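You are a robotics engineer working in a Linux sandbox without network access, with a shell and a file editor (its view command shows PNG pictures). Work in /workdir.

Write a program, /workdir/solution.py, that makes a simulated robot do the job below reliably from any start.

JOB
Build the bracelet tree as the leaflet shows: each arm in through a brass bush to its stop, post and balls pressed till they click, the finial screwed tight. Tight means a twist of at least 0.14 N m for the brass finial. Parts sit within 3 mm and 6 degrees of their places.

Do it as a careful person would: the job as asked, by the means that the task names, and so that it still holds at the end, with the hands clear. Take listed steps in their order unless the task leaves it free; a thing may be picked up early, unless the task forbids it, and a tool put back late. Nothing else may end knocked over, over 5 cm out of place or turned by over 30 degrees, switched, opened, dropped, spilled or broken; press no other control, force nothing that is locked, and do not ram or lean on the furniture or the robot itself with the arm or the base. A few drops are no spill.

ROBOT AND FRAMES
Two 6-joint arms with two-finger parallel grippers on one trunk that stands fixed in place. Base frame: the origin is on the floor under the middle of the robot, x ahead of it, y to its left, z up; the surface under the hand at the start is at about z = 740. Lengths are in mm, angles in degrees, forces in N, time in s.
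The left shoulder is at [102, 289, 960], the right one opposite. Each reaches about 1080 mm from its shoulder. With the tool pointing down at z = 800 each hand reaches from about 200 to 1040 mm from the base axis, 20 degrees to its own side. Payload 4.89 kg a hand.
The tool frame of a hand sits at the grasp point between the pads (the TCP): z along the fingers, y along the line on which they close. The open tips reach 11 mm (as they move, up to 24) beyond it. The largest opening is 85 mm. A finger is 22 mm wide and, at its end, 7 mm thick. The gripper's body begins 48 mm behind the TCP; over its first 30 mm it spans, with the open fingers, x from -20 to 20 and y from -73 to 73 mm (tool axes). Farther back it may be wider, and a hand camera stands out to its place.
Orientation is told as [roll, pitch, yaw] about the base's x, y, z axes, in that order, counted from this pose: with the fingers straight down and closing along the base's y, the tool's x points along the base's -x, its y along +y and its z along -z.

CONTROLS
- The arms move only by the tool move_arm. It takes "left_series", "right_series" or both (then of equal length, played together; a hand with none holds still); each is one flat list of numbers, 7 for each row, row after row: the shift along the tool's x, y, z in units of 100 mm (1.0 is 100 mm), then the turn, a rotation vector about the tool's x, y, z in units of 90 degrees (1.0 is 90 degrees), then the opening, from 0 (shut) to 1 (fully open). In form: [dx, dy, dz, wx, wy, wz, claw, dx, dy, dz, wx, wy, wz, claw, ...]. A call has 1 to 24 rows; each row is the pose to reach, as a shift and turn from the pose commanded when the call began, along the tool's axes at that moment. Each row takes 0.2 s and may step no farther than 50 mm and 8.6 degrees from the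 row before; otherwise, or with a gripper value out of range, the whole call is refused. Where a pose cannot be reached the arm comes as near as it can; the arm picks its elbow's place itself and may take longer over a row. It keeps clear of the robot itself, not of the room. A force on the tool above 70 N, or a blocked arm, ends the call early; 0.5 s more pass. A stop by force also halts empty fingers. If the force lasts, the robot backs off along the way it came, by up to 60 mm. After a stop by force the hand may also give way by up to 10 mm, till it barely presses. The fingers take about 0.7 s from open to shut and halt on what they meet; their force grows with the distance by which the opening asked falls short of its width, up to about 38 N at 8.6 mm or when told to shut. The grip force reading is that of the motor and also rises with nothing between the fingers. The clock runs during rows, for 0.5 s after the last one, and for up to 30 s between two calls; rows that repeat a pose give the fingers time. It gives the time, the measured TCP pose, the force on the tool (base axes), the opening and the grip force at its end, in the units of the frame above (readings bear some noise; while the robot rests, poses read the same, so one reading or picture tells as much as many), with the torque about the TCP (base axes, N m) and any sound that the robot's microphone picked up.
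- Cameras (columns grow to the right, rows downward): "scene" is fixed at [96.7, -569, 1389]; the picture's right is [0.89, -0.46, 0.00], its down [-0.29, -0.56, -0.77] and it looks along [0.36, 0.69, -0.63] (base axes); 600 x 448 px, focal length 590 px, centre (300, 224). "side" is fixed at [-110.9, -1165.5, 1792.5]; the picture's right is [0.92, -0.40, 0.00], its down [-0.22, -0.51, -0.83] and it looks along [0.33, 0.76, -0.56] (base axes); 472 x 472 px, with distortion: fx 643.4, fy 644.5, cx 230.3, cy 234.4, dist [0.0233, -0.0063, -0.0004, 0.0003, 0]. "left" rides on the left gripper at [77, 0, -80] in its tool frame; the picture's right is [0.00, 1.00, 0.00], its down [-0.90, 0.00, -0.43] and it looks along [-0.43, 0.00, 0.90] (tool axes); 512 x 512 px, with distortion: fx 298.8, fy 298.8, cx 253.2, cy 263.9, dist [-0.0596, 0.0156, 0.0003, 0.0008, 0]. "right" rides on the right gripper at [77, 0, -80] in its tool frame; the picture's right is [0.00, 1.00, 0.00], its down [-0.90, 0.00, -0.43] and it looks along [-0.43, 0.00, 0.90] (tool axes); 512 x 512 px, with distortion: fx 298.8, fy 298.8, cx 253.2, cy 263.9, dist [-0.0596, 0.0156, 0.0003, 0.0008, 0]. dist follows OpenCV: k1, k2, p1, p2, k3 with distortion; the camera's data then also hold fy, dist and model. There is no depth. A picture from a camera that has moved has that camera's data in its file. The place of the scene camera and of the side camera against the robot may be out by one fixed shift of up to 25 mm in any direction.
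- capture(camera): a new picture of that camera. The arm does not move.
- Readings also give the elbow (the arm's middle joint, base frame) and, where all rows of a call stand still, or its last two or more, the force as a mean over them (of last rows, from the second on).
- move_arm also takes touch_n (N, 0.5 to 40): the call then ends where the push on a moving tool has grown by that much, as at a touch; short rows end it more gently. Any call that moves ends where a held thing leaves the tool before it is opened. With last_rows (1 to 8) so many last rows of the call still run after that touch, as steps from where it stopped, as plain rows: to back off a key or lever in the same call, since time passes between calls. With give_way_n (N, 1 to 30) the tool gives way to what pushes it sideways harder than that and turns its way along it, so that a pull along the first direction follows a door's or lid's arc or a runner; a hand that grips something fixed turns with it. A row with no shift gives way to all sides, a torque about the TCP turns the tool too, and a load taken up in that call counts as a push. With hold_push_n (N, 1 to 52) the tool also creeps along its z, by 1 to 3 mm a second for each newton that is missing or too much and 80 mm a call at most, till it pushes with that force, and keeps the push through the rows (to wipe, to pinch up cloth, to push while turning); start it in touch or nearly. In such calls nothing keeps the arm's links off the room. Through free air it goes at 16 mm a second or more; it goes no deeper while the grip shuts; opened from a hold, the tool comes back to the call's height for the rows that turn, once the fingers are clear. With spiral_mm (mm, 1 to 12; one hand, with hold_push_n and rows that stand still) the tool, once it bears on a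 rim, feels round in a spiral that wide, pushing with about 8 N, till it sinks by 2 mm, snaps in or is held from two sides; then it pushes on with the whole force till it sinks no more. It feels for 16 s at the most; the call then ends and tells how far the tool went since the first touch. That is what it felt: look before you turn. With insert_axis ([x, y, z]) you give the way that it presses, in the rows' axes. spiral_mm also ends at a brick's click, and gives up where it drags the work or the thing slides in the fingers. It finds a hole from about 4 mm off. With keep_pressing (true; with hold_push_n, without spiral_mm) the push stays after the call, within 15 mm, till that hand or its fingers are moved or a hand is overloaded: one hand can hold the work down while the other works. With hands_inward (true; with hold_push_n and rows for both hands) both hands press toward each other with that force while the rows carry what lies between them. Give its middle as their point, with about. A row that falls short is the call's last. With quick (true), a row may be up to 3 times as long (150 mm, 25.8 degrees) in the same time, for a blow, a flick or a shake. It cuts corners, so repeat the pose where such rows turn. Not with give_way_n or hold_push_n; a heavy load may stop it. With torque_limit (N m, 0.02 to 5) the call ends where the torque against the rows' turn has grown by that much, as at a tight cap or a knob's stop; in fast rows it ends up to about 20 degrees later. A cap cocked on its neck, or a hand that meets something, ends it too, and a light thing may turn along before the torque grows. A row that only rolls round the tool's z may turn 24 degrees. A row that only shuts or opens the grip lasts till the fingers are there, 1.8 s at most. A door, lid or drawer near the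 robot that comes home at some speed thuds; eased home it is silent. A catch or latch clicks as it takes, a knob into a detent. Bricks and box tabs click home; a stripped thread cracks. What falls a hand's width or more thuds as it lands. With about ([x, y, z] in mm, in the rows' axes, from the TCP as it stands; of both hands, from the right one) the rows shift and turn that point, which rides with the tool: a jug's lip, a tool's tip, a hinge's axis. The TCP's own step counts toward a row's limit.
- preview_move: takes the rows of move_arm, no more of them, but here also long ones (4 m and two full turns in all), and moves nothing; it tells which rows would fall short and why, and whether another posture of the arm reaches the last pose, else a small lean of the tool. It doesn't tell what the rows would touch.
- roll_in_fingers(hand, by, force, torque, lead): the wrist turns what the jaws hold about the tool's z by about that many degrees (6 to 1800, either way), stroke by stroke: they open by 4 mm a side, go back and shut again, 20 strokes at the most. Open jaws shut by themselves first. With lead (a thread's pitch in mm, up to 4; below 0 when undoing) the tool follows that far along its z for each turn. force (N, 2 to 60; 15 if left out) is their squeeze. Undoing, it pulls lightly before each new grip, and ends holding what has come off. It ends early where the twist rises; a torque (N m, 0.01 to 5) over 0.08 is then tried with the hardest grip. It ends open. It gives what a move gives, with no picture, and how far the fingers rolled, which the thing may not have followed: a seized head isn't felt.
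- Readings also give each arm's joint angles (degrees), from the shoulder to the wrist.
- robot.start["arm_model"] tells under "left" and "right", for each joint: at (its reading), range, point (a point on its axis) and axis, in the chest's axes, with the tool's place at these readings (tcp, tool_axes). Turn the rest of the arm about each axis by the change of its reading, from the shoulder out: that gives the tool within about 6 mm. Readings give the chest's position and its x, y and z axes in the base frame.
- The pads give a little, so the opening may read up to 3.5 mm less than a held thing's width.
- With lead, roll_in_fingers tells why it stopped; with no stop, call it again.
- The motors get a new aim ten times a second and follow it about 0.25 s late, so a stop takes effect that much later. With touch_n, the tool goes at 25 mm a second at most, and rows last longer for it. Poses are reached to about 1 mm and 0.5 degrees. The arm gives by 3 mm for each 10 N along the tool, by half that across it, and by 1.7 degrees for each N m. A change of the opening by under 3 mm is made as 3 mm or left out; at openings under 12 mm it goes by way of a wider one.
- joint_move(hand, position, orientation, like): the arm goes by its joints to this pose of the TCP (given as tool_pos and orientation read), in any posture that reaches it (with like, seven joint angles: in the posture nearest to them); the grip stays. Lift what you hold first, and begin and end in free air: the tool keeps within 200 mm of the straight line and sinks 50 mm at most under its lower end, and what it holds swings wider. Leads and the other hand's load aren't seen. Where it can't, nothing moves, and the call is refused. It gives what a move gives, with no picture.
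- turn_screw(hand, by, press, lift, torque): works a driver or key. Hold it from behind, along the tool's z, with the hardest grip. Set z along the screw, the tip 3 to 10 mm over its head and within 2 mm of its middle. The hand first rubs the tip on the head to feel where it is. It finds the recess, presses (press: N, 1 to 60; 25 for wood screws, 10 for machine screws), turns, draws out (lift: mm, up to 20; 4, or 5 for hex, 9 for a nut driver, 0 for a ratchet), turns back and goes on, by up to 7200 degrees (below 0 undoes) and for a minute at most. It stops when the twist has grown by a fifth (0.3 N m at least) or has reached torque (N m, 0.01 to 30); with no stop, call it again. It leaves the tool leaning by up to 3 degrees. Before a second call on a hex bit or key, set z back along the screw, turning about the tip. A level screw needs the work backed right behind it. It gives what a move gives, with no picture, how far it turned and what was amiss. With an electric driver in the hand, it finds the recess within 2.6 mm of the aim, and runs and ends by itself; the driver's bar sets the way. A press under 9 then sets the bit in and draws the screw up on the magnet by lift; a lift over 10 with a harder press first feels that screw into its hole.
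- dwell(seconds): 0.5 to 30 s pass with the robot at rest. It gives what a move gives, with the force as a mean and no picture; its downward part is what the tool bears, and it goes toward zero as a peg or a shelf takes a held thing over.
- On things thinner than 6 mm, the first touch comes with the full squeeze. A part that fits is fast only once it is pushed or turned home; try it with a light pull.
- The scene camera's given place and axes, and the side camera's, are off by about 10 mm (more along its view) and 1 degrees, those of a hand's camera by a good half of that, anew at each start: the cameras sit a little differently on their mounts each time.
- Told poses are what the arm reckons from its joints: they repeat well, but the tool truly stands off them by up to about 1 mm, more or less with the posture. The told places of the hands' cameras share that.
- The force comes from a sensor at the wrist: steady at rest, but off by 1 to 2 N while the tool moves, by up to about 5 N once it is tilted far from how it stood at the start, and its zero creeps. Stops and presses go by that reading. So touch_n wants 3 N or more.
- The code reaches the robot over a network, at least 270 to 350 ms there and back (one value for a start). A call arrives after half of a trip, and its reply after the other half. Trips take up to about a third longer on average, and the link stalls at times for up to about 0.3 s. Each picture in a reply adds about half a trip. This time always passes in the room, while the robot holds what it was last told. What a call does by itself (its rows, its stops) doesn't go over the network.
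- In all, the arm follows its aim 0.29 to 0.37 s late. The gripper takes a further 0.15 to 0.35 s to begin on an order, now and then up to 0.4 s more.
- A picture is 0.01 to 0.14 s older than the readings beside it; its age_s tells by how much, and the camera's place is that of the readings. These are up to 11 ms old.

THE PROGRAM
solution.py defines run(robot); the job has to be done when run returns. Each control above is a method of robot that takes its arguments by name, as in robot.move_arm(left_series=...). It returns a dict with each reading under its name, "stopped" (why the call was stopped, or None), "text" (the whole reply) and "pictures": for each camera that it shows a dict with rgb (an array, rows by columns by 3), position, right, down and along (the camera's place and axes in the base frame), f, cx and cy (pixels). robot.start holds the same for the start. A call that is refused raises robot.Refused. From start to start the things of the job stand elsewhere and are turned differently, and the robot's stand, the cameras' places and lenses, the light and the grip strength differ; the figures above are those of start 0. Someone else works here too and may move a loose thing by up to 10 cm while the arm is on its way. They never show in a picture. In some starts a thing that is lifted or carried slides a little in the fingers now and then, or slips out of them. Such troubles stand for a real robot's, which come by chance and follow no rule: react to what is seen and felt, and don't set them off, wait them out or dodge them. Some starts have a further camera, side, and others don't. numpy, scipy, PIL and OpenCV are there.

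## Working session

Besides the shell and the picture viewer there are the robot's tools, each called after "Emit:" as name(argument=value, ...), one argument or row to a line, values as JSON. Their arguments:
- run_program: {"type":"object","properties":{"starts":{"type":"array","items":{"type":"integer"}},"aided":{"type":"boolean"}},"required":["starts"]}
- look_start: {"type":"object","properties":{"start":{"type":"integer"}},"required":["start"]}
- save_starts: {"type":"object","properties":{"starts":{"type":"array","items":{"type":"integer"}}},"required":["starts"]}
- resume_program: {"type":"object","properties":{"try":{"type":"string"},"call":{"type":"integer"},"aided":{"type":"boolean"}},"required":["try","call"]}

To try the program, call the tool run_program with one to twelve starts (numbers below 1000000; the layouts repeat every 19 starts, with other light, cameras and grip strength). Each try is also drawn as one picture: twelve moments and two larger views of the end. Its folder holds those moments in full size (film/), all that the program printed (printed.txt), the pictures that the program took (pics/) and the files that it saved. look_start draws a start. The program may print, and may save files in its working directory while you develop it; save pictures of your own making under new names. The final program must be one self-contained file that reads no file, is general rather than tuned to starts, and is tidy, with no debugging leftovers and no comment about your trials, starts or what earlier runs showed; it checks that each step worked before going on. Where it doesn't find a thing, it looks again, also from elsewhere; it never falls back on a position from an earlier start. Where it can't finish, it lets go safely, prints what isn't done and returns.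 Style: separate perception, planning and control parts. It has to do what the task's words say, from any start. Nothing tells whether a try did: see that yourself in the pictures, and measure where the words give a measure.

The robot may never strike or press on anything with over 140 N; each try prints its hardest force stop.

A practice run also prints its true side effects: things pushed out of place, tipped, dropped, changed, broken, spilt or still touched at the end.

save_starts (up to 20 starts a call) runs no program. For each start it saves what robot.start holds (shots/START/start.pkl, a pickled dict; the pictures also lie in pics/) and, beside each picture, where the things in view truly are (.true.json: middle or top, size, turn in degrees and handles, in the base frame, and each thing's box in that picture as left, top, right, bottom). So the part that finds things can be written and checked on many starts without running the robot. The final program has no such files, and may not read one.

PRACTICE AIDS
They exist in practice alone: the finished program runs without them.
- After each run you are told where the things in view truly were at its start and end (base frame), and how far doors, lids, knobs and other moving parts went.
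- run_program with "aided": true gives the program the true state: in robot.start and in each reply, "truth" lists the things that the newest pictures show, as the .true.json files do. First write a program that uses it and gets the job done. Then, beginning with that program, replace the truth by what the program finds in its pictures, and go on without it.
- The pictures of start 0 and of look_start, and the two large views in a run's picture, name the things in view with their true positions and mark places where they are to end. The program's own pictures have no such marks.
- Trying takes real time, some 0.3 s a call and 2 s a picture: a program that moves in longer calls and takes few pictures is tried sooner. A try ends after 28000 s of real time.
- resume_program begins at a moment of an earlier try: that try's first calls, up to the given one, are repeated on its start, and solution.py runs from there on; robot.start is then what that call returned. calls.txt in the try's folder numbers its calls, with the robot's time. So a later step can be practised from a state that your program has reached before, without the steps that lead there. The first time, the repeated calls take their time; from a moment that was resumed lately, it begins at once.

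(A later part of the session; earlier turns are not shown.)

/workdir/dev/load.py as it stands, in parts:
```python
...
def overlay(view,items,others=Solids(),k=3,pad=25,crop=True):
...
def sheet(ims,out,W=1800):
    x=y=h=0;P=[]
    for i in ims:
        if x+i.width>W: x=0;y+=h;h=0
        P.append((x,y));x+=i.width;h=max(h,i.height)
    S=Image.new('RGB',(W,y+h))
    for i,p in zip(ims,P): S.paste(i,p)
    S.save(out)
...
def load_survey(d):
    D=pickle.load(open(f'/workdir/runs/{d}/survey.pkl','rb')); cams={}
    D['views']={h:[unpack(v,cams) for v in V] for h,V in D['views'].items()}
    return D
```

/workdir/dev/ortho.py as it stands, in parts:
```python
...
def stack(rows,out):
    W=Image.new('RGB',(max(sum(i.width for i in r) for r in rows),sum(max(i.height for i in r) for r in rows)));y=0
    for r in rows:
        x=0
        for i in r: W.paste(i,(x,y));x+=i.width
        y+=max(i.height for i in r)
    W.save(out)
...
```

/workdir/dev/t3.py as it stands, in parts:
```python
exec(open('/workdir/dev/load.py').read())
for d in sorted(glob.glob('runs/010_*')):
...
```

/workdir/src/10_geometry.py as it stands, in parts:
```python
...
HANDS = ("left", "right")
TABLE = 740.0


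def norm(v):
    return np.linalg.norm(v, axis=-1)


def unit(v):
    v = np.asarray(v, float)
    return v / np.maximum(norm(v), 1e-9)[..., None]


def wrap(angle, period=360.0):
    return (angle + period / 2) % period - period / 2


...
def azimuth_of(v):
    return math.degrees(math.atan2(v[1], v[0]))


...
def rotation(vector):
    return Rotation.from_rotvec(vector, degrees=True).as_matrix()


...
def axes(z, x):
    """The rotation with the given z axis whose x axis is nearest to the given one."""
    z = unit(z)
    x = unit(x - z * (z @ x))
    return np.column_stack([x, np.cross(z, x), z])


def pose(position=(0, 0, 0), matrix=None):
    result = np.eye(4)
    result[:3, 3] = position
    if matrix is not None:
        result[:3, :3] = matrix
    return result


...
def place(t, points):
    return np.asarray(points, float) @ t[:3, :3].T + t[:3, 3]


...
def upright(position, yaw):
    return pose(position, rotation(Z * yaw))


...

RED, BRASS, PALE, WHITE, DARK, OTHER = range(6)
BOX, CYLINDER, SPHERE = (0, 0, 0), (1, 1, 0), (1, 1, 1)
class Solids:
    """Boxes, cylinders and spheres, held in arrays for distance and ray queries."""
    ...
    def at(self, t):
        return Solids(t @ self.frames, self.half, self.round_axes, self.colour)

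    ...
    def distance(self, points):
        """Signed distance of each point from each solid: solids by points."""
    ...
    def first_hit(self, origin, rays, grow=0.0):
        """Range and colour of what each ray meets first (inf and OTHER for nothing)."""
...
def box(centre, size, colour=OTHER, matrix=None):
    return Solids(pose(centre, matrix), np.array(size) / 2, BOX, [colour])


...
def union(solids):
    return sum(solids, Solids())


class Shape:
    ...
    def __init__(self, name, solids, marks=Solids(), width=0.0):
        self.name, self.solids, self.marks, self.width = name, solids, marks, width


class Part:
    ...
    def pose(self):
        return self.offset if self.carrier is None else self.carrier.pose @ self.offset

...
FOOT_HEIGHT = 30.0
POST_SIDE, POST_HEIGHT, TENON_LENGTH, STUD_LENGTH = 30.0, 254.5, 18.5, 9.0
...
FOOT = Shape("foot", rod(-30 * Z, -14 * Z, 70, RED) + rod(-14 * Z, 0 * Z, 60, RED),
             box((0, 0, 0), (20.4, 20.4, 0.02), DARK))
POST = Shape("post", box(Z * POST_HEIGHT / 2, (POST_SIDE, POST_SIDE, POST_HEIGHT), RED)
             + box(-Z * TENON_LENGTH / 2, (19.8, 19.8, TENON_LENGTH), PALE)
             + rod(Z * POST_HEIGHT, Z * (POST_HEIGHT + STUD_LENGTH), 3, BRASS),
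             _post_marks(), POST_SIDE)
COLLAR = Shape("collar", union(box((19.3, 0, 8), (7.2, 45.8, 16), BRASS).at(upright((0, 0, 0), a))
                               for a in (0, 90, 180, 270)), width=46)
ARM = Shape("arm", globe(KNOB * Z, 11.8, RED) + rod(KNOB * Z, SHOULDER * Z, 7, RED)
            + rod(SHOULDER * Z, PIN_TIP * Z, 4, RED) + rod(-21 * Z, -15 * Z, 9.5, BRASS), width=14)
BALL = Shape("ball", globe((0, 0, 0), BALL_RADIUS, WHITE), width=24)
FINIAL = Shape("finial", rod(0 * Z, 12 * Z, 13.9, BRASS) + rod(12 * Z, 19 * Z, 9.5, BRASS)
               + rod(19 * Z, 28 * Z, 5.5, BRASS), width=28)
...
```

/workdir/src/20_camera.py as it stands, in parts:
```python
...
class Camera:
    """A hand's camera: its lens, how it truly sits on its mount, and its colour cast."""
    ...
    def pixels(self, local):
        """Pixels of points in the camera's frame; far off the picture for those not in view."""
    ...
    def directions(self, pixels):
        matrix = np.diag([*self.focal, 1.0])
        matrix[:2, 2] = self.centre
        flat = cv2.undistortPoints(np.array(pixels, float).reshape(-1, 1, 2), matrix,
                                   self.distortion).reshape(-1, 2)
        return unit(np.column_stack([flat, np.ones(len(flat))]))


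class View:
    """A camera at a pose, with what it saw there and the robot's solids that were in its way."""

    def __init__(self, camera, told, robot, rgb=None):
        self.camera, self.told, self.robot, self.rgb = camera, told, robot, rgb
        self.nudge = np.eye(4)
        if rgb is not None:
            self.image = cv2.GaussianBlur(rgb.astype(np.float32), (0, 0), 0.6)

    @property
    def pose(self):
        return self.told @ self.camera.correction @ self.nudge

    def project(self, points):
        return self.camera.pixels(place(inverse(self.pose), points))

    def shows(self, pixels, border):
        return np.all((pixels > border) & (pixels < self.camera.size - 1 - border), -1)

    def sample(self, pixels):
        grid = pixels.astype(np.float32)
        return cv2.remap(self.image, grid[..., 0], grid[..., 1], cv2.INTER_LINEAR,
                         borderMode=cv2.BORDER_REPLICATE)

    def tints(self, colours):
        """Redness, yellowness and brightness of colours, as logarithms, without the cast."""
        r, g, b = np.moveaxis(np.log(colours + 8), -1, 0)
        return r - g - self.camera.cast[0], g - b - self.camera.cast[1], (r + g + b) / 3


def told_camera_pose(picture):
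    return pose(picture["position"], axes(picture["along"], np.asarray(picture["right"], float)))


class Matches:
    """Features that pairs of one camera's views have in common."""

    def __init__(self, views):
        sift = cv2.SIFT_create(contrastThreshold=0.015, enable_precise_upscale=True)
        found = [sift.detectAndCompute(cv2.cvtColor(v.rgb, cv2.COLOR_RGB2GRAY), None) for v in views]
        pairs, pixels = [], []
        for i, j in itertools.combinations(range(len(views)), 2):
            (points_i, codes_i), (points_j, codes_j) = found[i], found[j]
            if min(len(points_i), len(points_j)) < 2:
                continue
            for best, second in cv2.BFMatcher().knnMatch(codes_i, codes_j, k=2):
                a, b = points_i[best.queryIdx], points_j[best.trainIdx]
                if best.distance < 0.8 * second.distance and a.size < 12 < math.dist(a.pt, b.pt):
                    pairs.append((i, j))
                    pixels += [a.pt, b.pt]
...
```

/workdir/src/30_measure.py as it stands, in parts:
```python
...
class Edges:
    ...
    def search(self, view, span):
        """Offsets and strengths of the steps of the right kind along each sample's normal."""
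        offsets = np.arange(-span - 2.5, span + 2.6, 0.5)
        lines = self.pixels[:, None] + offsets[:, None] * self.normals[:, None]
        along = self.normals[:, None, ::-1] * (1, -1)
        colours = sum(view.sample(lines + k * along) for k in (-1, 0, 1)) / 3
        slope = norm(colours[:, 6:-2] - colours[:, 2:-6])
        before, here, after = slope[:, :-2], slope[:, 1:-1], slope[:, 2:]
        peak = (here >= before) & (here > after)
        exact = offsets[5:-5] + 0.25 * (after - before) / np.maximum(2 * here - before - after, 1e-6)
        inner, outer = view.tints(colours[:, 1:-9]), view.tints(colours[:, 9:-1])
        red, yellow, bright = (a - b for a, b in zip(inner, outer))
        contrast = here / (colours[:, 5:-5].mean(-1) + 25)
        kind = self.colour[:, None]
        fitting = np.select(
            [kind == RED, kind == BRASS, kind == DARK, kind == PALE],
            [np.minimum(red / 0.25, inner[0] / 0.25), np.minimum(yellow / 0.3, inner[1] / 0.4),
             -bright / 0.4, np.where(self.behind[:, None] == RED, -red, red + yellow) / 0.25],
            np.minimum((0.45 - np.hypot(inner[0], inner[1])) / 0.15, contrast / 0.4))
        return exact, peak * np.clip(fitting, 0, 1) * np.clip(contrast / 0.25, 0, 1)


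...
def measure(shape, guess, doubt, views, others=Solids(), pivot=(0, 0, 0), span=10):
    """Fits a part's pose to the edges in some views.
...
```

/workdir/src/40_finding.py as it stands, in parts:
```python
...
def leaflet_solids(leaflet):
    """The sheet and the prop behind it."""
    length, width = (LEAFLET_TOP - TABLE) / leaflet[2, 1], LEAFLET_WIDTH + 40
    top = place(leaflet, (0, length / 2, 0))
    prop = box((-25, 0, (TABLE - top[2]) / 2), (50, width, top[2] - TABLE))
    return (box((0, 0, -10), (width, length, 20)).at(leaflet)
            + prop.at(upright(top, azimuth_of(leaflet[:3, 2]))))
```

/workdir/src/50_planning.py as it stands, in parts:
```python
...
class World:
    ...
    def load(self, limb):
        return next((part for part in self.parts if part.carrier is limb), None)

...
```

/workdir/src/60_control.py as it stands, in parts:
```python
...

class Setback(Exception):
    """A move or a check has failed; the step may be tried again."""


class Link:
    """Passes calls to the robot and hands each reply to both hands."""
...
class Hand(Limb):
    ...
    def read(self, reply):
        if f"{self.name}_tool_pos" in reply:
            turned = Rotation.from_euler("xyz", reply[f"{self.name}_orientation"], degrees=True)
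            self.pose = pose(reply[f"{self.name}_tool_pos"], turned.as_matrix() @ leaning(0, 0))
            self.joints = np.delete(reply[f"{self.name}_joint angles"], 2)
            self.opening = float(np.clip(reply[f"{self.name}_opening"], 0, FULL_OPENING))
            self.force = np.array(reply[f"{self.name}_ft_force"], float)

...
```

```bash
cd /workdir; python3 - <<'E'
s=open('src/20_camera.py').read()
s=s.replace('''        return r - g - self.camera.cast[0], g - b - self.camera.cast[1], (r + g + b) / 3
''','''        return r - g - self.camera.cast[0], g - b - self.camera.cast[1], (r + g + b) / 3

    def likeness(self, colour):
        """For each pixel, from 0 to 1, how well it fits a colour."""
        red, yellow, bright = self.tints(self.image)
        tests = {RED: [(red - 0.18) / 0.12, (red - yellow + 0.1) / 0.1],
                 BRASS: [(yellow - 0.34) / 0.14, (yellow - red - 0.15) / 0.12],
                 WHITE: [(red + 0.06) / 0.04, (0.12 - red) / 0.04, (0.22 - yellow) / 0.05,
                         (bright - 4.3) / 0.3],
                 GREEN: [(-0.04 - red) / 0.04, (red + 0.26) / 0.04, (yellow + 0.05) / 0.04,
                         (0.22 - yellow) / 0.04, (bright - 3.6) / 0.3]}[colour]
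        return np.clip(np.min(tests, 0), 0, 1).astype(np.float32)

    def open_pixels(self, screens):
        """For each pixel, whether it looks past the robot and past other solids."""
        ticks = [np.arange(4, size, 8) for size in self.camera.size]
        rays = self.camera.directions(np.stack(np.meshgrid(*ticks), -1)) @ self.pose[:3, :3].T
        ranges = (self.robot + screens).first_hit(self.pose[:3, 3], rays, 1.5)[0]
        clear = (ranges > (self.pose[2, 3] - TABLE) / np.maximum(-rays[:, 2], 1e-3) - 10)
        clear = ndimage.binary_erosion(clear.reshape(len(ticks[1]), -1), border_value=1)
        return cv2.resize(clear.astype(np.float32), tuple(self.camera.size))
''')
s=s.replace('''    def sample(self, pixels):
        grid = pixels.astype(np.float32)
        return cv2.remap(self.image, grid[..., 0], grid[..., 1], cv2.INTER_LINEAR,
                         borderMode=cv2.BORDER_REPLICATE)
''','')
s=s.replace('''class View:''','''def sample(image, pixels):
    """An image's values at rows and columns of pixels; zero outside it."""
    grid = pixels.astype(np.float32)
    return cv2.remap(image, grid[..., 0], grid[..., 1], cv2.INTER_LINEAR)


class View:''')
s=s.replace("    def shows(self, pixels, border):\n        return np.all((pixels > border) & (pixels < self.camera.size - 1 - border), -1)\n\n\n","    def shows(self, pixels, border):\n        return np.all((pixels > border) & (pixels < self.camera.size - 1 - border), -1)\n\n")
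s=s.replace('''def told_camera_pose(picture):''','''def balance_colours(views):
    """Sets a camera's colour cast from the table top, the commonest greenish tint in its views."""
    red, yellow, bright = np.concatenate([v.tints(v.image[::8, ::8]) for v in views], 1)
    greenish = (np.abs(red + 0.12) < 0.09) & (np.abs(yellow - 0.06) < 0.13) & (bright > 4.3)
    if greenish.mean() > 0.05:
        views[0].camera.cast += np.median(red[greenish]) + 0.115, np.median(yellow[greenish]) - 0.06


def told_camera_pose(picture):''')
open('src/20_camera.py','w').write(s)
s=open('src/30_measure.py').read()
s=s.replace("view.sample(lines + k * along)","sample(view.image, lines + k * along)")
open('src/30_measure.py','w').write(s)
s=open('src/10_geometry.py').read()
s=s.replace("RED, BRASS, PALE, WHITE, DARK, OTHER = range(6)","RED, BRASS, PALE, WHITE, DARK, GREEN, OTHER = range(7)")
open('src/10_geometry.py','w').write(s)
E
cat >> src/40_finding.py <<'E'


def level_grid(low, high, step, height):
    xs, ys = (np.arange(a, b, step) for a, b in zip(low, high))
    return np.stack(np.meshgrid(xs, ys, [height], indexing="ij"), -1)[:, :, 0]


class Room:
    """The table top's extent, and what stands on it, from where the views see the bare table."""

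    CELL, TALLEST = 20, 280

    def __init__(self, views):
        self.views = views
        self.bare = [cv2.erode(v.likeness(GREEN), np.ones((3, 3))) * v.open_pixels(Solids())
                     for v in views]
        grid = level_grid((100, -1100), (1300, 1300), 5, TABLE)
        seen = grid[ndimage.binary_opening(self._free(grid), iterations=3)][:, :2]
        if len(seen) < 2000:
            raise Setback("the table isn't seen")
        self.low, self.high = np.percentile(seen, (0.1, 99.9), axis=0)

    def _free(self, grid):
        return np.any([sample(bare, view.project(grid)) > 0.5
                       for view, bare in zip(self.views, self.bare)], 0)

    def walls(self):
        """Whatever lies beyond the table's far edge and ends counts as a wall."""
        (_, right), (far, left) = self.low, self.high
        return (box((far + 205, 0, 1000), (400, 4000, 2000))
                + box((0, left + 205, 1000), (4000, 400, 2000))
                + box((0, right - 205, 1000), (4000, 400, 2000)))

    def clutter(self, known):
        """Blocks over the places, away from the known solids, where something may stand."""
        ground = level_grid(self.low + 30, self.high - 20, self.CELL, TABLE)
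        heights = np.full(ground.shape[:2], self.TALLEST)
        for height in (220, 160, 110, 60, 30, 0):
            heights[self._free(ground + Z * height)] = height
        for height in range(20, self.TALLEST, 40):
            gaps = known.distance(ground.reshape(-1, 3) + Z * height).min(0)
            heights[gaps.reshape(heights.shape) < (60 if height == 20 else 35)] = 0
        heights = ndimage.maximum_filter(heights, 2, origin=-1)[::2, ::2]
        blocks = []
        for row, points in zip(heights, ground[::2, ::2] + self.CELL / 2 * (X + Y)):
            for height, run in itertools.groupby(zip(row, points), key=lambda cell: cell[0]):
                run = np.array([point for _, point in run])
                if height > 30:
                    size = (2 * self.CELL, 2 * self.CELL * len(run), height)
                    blocks.append(box(run.mean(0) + Z * height / 2, size))
        return union(blocks)


def lying(height):
    return pose(Z * (TABLE + height), axes(X, Y))


class Resting:
    """How a shape rests on the table: its pose at no yaw, the yaw after which its outline repeats,
    the poses that share that outline, and how far a first guess may be off."""

    def __init__(self, at, period, variants, doubt):
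        self.pose, self.period, self.variants, self.doubt = at, period, variants, doubt


def _turns(*angles):
    return [upright((0, 0, 0), angle) for angle in angles]


def _both_ways(variants, length):
    return variants + [pose(Z * length, rotation(180 * Y)) @ variant for variant in variants]


RESTING = {
    FOOT: Resting(pose(Z * (TABLE + FOOT_HEIGHT)), 1, _turns(*range(0, 90, 15)), [6, 6, 1, .01, .01, 8]),
    POST: Resting(lying(POST_SIDE / 2) @ pose(-Z * POST_HEIGHT / 2), 180,
                  _both_ways(_turns(0, 90, 180, 270), POST_HEIGHT), [4, 4, 6, 2, 2, .01]),
    COLLAR: Resting(pose(Z * TABLE), 90, _turns(0), [5, 5, 1, .01, .01, 5]),
    ARM: Resting(lying(22) @ pose(Z * 6), 180, _both_ways(_turns(0), -12), [4, 6, 6, 1.5, 2, .01]),
    BALL: Resting(pose(Z * (TABLE + 16), rotation(180 * Y)), 1, _turns(0), [5, 5, 3, .01, .01, .01]),
    FINIAL: Resting(pose(Z * (TABLE + 8)), 1, _turns(0), [5, 5, 3, .01, .01, .01]),
}


class Finder:
    """Looks for loose parts in an area of the table."""

    STEP = 2.5

    def __init__(self, views, low, high, screens):
        self.views, self.low, self.high = views, low, high
        self.open = [view.open_pixels(screens) for view in views]

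    def _weights(self, points):
        """For each view, how well it sees the points: steeply, from near and unhindered."""
        weights = []
        for view, clear in zip(self.views, self.open):
            way = view.pose[:3, 3] - points
            steep = way[..., 2] / norm(way)
            weights.append(sample(clear, view.project(points)) * steep ** 8 * (400 / norm(way)) ** 2)
        return np.array(weights)

    def _outline(self, solids, height):
        """A filter that answers to the solids' outline from above."""
        reach = self.STEP * math.ceil((norm(solids.frames[:, :2, 3]) + norm(solids.half)).max()
                                      / self.STEP + 4)
        grid = level_grid((-reach,) * 2, (reach + 1,) * 2, self.STEP, height)
        colours = solids.first_hit(Z * 1e5, unit(grid.reshape(-1, 3) - Z * 1e5))[1]
        colours = colours.reshape(grid.shape[:2])
        inside = colours == solids.colour[0]
        around = ndimage.binary_dilation(inside, iterations=3) & (colours == OTHER)
        return inside / inside.sum() - around / around.sum()

    def find(self, shape, count, others):
        """Fits for up to so many parts of a shape, away from the other solids."""
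        resting = RESTING[shape]
        solids = shape.solids.at(resting.pose)
        height = solids.frames[:, 2, 3].max() + 4
        grid = level_grid(self.low, self.high, self.STEP, height)
        weights = self._weights(grid) + 1e-6
        plan = sum(w * sample(v.likeness(solids.colour[0]), v.project(grid))
                   for v, w in zip(self.views, weights)) / weights.sum(0)
        yaws = np.arange(0, resting.period, 5)
        scores = np.array([cv2.filter2D(plan, -1, self._outline(solids.at(upright((0, 0, 0), yaw)),
                                                                height)) for yaw in yaws])
        score, fits = scores.max(0), []
        while len(fits) < count and score.max() > 0.25:
            cell = np.unravel_index(score.argmax(), score.shape)
            guess = upright(grid[cell] * (1, 1, 0), yaws[scores[:, *cell].argmax()]) @ resting.pose
            score[shape.solids.at(guess).distance(grid.reshape(-1, 3)).min(0).reshape(score.shape) < 14] = 0
            if len(others) and others.distance(grid[cell][None]).min() < 8:
                continue
            views = [self.views[i] for i in np.argsort(-weights[:, *cell])[:4]]
            fit = max((measure(shape, guess @ variant, resting.doubt, views, others, shape.middle)
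                       for variant in resting.variants), key=lambda fit: fit.support)
            if fit.good:
                fits.append(fit)
                others += shape.solids.at(fit.pose)
        return fits
E
python3 - <<'E'
s=open('/workdir/src/10_geometry.py').read()
s=s.replace('''        self.name, self.solids, self.marks, self.width = name, solids, marks, width
''','''        self.name, self.solids, self.marks, self.width = name, solids, marks, width
        self.middle = np.average(solids.frames[:, :3, 3], 0, solids.half.prod(1))
''')
s=s.replace('''TABLE = 740.0
''','''TABLE = 740.0


class Setback(Exception):
    """A search, a move or a check has failed; the step may be tried again."""
''')
open('/workdir/src/10_geometry.py','w').write(s)
s=open('/workdir/src/60_control.py').read()
s=s.replace('''class Setback(Exception):
    """A move or a check has failed; the step may be tried again."""


''','')
open('/workdir/src/60_control.py','w').write(s)
E
cat >> dev/load.py <<'E'
BBOX={'foot':(0,0,-15),'post':(0,0,123),'collar':(0,0,8),'arm':(0,0,-6.5),'ball':(0,0,-1),'finial':(0,0,17)}
def truth_error(shape,at,truth):
    c=place(at,BBOX[shape.name]); T=[t for t in truth if t['name'].split()[-1]==shape.name]
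    t=min(T,key=lambda t:norm(c-t['centre'])); e=c-t['centre']
    a={'foot':wrap(azimuth_of(at[:3,0])-t['yaw'],90),'collar':wrap(azimuth_of(at[:3,0])-t['yaw'],90),'post':wrap(azimuth_of(at[:3,2])-t['yaw']-90),'arm':wrap(azimuth_of(at[:3,2])-t['yaw']-90)}.get(shape.name,0)
    return e,a
E
cat > dev/t4.py <<'E'
exec(open('/workdir/dev/load.py').read())
ims=[]
for d in sorted(sum((glob.glob('runs/'+a) for a in sys.argv[1:]),[])):
    D=load_survey(d[5:]); t=time.time()
    V=[v for h in HANDS for v in D['views'][h][:D['n'][h]]]
    for h in HANDS: balance_colours(D['views'][h][:6])
    room=Room(V); print(d,room.low,room.high,[D['views'][h][0].camera.cast for h in HANDS],round(time.time()-t,1))
    known=Solids(); L=leaflet_solids(D['leaflet'])
    F=Finder(V,room.low,np.minimum(room.high,(900,1000)),L)
    for shape,n in ((FOOT,1),(POST,1),(ARM,5),(COLLAR,1),(FINIAL,1),(BALL,5)):
        t=time.time(); fits=F.find(shape,n,known); known+=union(shape.solids.at(f.pose) for f in fits)
        print('  ',shape.name,len(fits),round(time.time()-t,1),' | '.join(f"{e.round(1)} {a:.1f} s{f.support:.2f}" for f in fits for e,a in [truth_error(shape,f.pose,D['truth'])]), fits[0].pose[2,:3] if shape is POST else '')
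    t=time.time(); C=room.clutter(known+L); print('   clutter',len(C),round(time.time()-t,1))
    g=level_grid((100,-1100),(1200,1100),4,TABLE); r,c=(C+known+L+room.walls()).first_hit(Z*1e5,unit(g.reshape(-1,3)-Z*1e5)); hgt=np.clip((1e5-r*0.99997-TABLE+20)/320,0,1).reshape(g.shape[:2])
    ims.append(Image.fromarray((255*hgt[::-1,::-1]).astype(np.uint8)).convert('RGB'))
sheet(ims,'v/a.png',1100)
E
python3 dev/t4.py '010_*'
```

```text
runs/010_start1 [  380. -1100.] [1100.  945.] [array([0.02, 0.01]), array([-0.  , -0.01])] 0.6
   foot 1 0.9 [ 1.2  1.5 -1. ] -1.1 s0.99 
   post 1 1.6 [0.6 1.4 0.2] -0.1 s0.89 [0. 1. 0.]
   arm 5 1.6 [-0.9  1.   1.2] 0.1 s0.96 | [-0.4  1.2  0.9] 0.4 s0.97 | [ 0.5  1.8 -0.4] 0.4 s0.95 | [ 0.4  1.6 -0.1] 0.3 s0.94 | [ 0.3  1.6 -0.1] 0.3 s0.96 
   collar 1 0.5 [ 0.3  0.6 -0.1] -0.0 s0.89 
   finial 1 0.5 [ 3.9  0.5 -4. ] 0.0 s0.86 
   ball 5 0.7 [ 1.7  1.  -0.2] 0.0 s0.63 | [2.3 1.8 0.2] 0.0 s0.66 | [ 1.5  1.2 -1.4] 0.0 s0.66 | [ 1.6  0.5 -1.5] 0.0 s0.62 | [ 140.8 -797.    -1.3] 0.0 s0.70 
   clutter 51 0.1
runs/010_start12 [  230. -1090.] [945. 545.] [array([ 0.02, -0.05]), array([0.02, 0.01])] 0.4
   foot 1 0.7 [-0.7  0.7 -1.1] -1.6 s0.98 
   post 1 1.7 [-0.1  0.5  0.2] -0.3 s0.93 [-0. -1.  0.]
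   arm 5 1.7 [-0.8  0.1 -1.4] 0.1 s0.90 | [ 0.2  0.1 -1. ] 0.2 s0.87 | [-0.3  0.4 -1.3] -0.0 s0.91 | [-0.4  0.1 -1.2] 0.2 s0.88 | [-0.4  0.7  0.9] -0.0 s0.88 
   collar 1 0.6 [-0.6  0.3  0.3] 0.3 s0.64 
   finial 1 0.4 [ 2.1  1.2 -1.4] 0.0 s0.79 
   ball 5 0.5 [-0.1  0.6 -1.3] 0.0 s0.59 | [ 0.2  0.7 -1.8] 0.0 s0.64 | [ 0.5  0.6 -1.5] 0.0 s0.72 | [ 0.1  0.3 -1.6] 0.0 s0.78 | [ 0.4  1.1 -1.9] 0.0 s0.82 
   clutter 25 0.1
runs/010_start15 [  185. -1085.] [895. 645.] [array([ 0., -0.]), array([ 0., -0.])] 0.4
   foot 1 0.7 [ 0.9 -0.8 -0.6] -1.4 s0.99 
   post 1 1.8 [ 1.  -0.2  0.1] -0.1 s0.88 [-0.  1.  0.]
   arm 5 1.7 [ 0.4  0.  -0. ] -0.0 s0.85 | [ 0.2 -0.6  0.1] -0.1 s0.86 | [ 0.6 -0.8  1.2] -0.1 s0.89 | [ 0.4 -1.2  0.9] -0.2 s0.88 | [ 0.9 -0.7  1. ] -0.2 s0.88 
   collar 1 0.7 [ 0.6 -0.7 -0.7] 0.3 s0.92 
   finial 1 0.5 [-0.2 -0.3 -1. ] 0.0 s0.89 
   ball 5 0.7 [ 0.3  0.2 -0.4] 0.0 s0.61 | [ 398.9 -517.2   -1. ] 0.0 s0.68 | [ 350.6 -474.5   -1.3] 0.0 s0.78 | [ 469.8 -572.1    0.5] 0.0 s0.70 | [ 323.2 -698.6   -3.4] 0.0 s0.65 
   clutter 50 0.1
runs/010_start4 [  230. -1100.] [945. 595.] [array([0.01, 0.01]), array([-0.  ,  0.01])] 0.4
   foot 1 0.7 [-1.1  0.5 -1.2] -0.2 s0.98 
   post 1 1.6 [-1.3  1.1  0.3] -0.2 s0.87 [0. 1. 0.]
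   arm 5 1.7 [-0.6  0.2 -2.3] -0.2 s0.89 | [-0.  -0.1 -1.8] -0.1 s0.82 | [ 0.2  0.8 -1.6] -0.1 s0.82 | [ 0.   1.  -1.5] -0.1 s0.82 | [-0.1  0.6 -1.5] -0.0 s0.81 
   collar 1 0.6 [-1.6  1.4 -0.3] 0.7 s0.66 
   finial 1 0.5 [-1.8  0.9  2.9] 0.0 s0.86 
   ball 5 0.5 [-0.9  0.9 -0.9] 0.0 s0.75 | [-1.   0.5  0.4] 0.0 s0.74 | [-1.2  1.1  0.4] 0.0 s0.78 | [-0.8  1.5  0. ] 0.0 s0.67 | [-0.5  1.3 -0.2] 0.0 s0.56 
   clutter 27 0.1
```

```bash
cd /workdir; cp v/a.png v/b.png; python3 - <<'E'
exec(open('/workdir/dev/load.py').read())
ims=[]
for d,h,i in (('010_start1','left',3),('010_start12','right',2),('010_start15','right',2),('010_start4','right',2),('010_start12','left',3)):
    D=load_survey(d); v=D['views'][h][i]
    B=[(BALL,pose(np.array(t['centre'])-Z*.7)) for t in D['truth'] if t['name']=='end ball']
    im=overlay(v,B,crop=370,pad=15); ims.append(im)
    v2=View(v.camera,v.told,v.robot,(255*np.stack([v.likeness(WHITE),v.likeness(BRASS),v.likeness(GREEN)],-1)).astype(np.uint8)); ims.append(overlay(v2,B,crop=370,pad=15))
ims.append(Image.open('v/b.png'))
sheet(ims,'v/a.png',1700)
E
```

```text
(no output)
```

View /workdir/v/a.png

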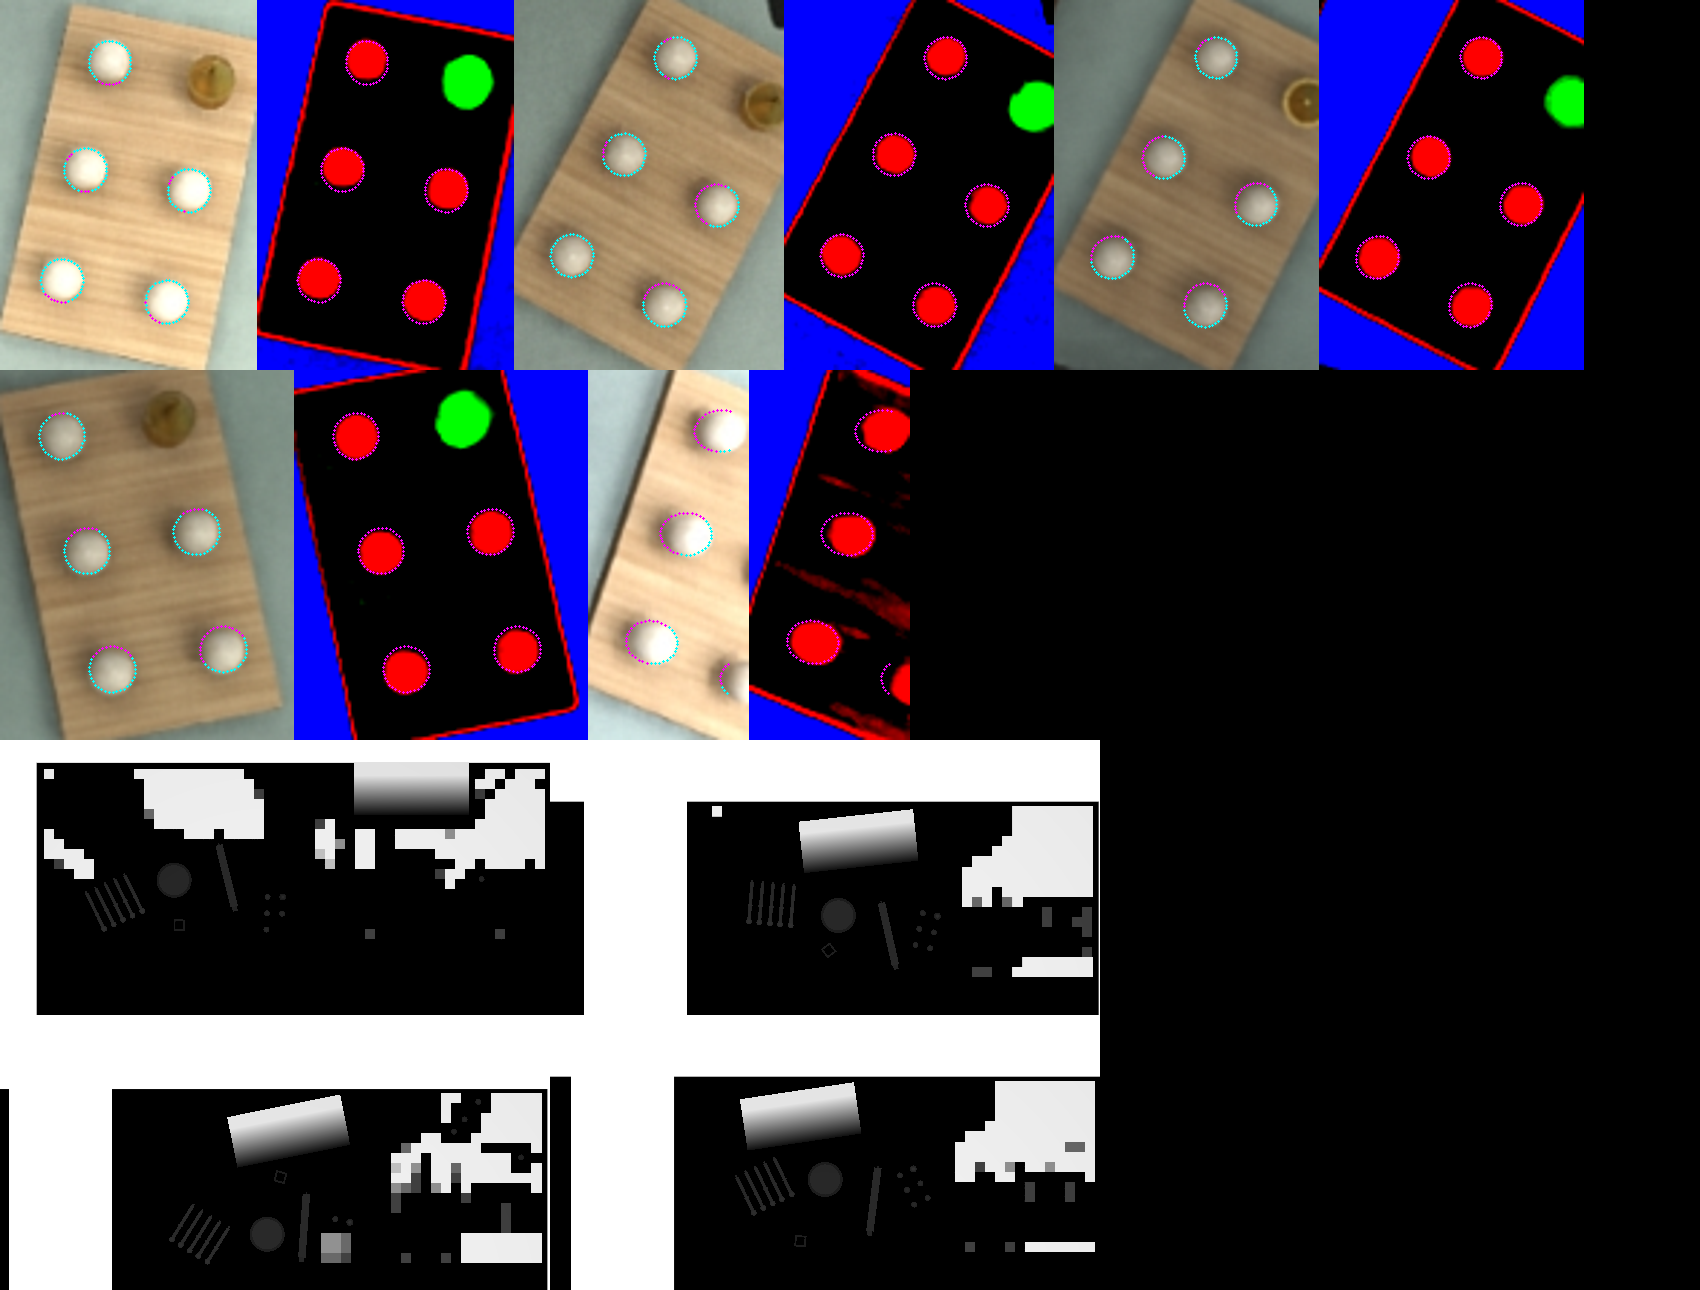

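```bash
cd /workdir; ls runs/00[4-8]*/*.pkl | sed 's/runs.//' | tr '\n' ' '; python3 - <<'E'
exec(open('/workdir/dev/load.py').read())
def crop(d,n,P,r,size=440):
    p=pickle.load(open(f'runs/{d}/{n}.pkl','rb'))['pic']; v=View(Camera(p),told_camera_pose(p),Solids(),p['rgb']); c=v.project(np.array(P,float)); r=r*300/norm(v.pose[:3,3]-P)
    return Image.fromarray(p['rgb']).resize((size,size),Image.BICUBIC,box=tuple(np.clip([c[0]-r,c[1]-r,c[0]+r,c[1]+r],0,512))).rotate(180)
ims=[crop('003_start0','or10',(377,-201,765),30),crop('003_start0','or11',(377,-201,765),30),crop('008_start0','f0',(377,-201,785),30),crop('008_start0','f2',(569,104,1035),45),
crop('003_start0','or0',(568,107,755),85),crop('004_start0','p1r',(568,107,775),75),crop('003_start0','ol3',(450,372,765),35),crop('007_start0','b20',(585,25,1000),45)]
sheet(ims,'v/a.png',1760)
E
```

```text
004_start0/p0.pkl 004_start0/p1.pkl 004_start0/p1r.pkl 004_start0/p2.pkl 005_start0/a00.pkl 005_start0/a10.pkl 005_start0/a20.pkl 005_start0/a2s0.pkl 005_start0/a3s0.pkl 005_start0/a4s0.pkl 005_start0/c0.pkl 005_start0/c1.pkl 005_start0/c2.pkl 005_start0/c2r.pkl 005_start0/c3.pkl 005_start0/c4.pkl 006_start0/a00.pkl 006_start0/a01.pkl 006_start0/a02.pkl 006_start0/a10.pkl 006_start0/a11.pkl 006_start0/a12.pkl 006_start0/a20.pkl 006_start0/a21.pkl 006_start0/a22.pkl 006_start0/a2s0.pkl 006_start0/a2s1.pkl 006_start0/a2s2.pkl 006_start0/a3s0.pkl 006_start0/a3s1.pkl 006_start0/a3s2.pkl 006_start0/a4s0.pkl 006_start0/a4s1.pkl 006_start0/a4s2.pkl 007_start0/b00.pkl 007_start0/b01.pkl 007_start0/b10.pkl 007_start0/b11.pkl 007_start0/b20.pkl 007_start0/b21.pkl 007_start0/b30.pkl 007_start0/b31.pkl 007_start0/b40.pkl 007_start0/b41.pkl 007_start0/k00.pkl 007_start0/k01.pkl 007_start0/k10.pkl 007_start0/k11.pkl 007_start0/s0.pkl 007_start0/s1.pkl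 007_start0/t0.pkl 007_start0/t1.pkl 008_start0/f0.pkl 008_start0/f1.pkl 008_start0/f2.pkl 
```

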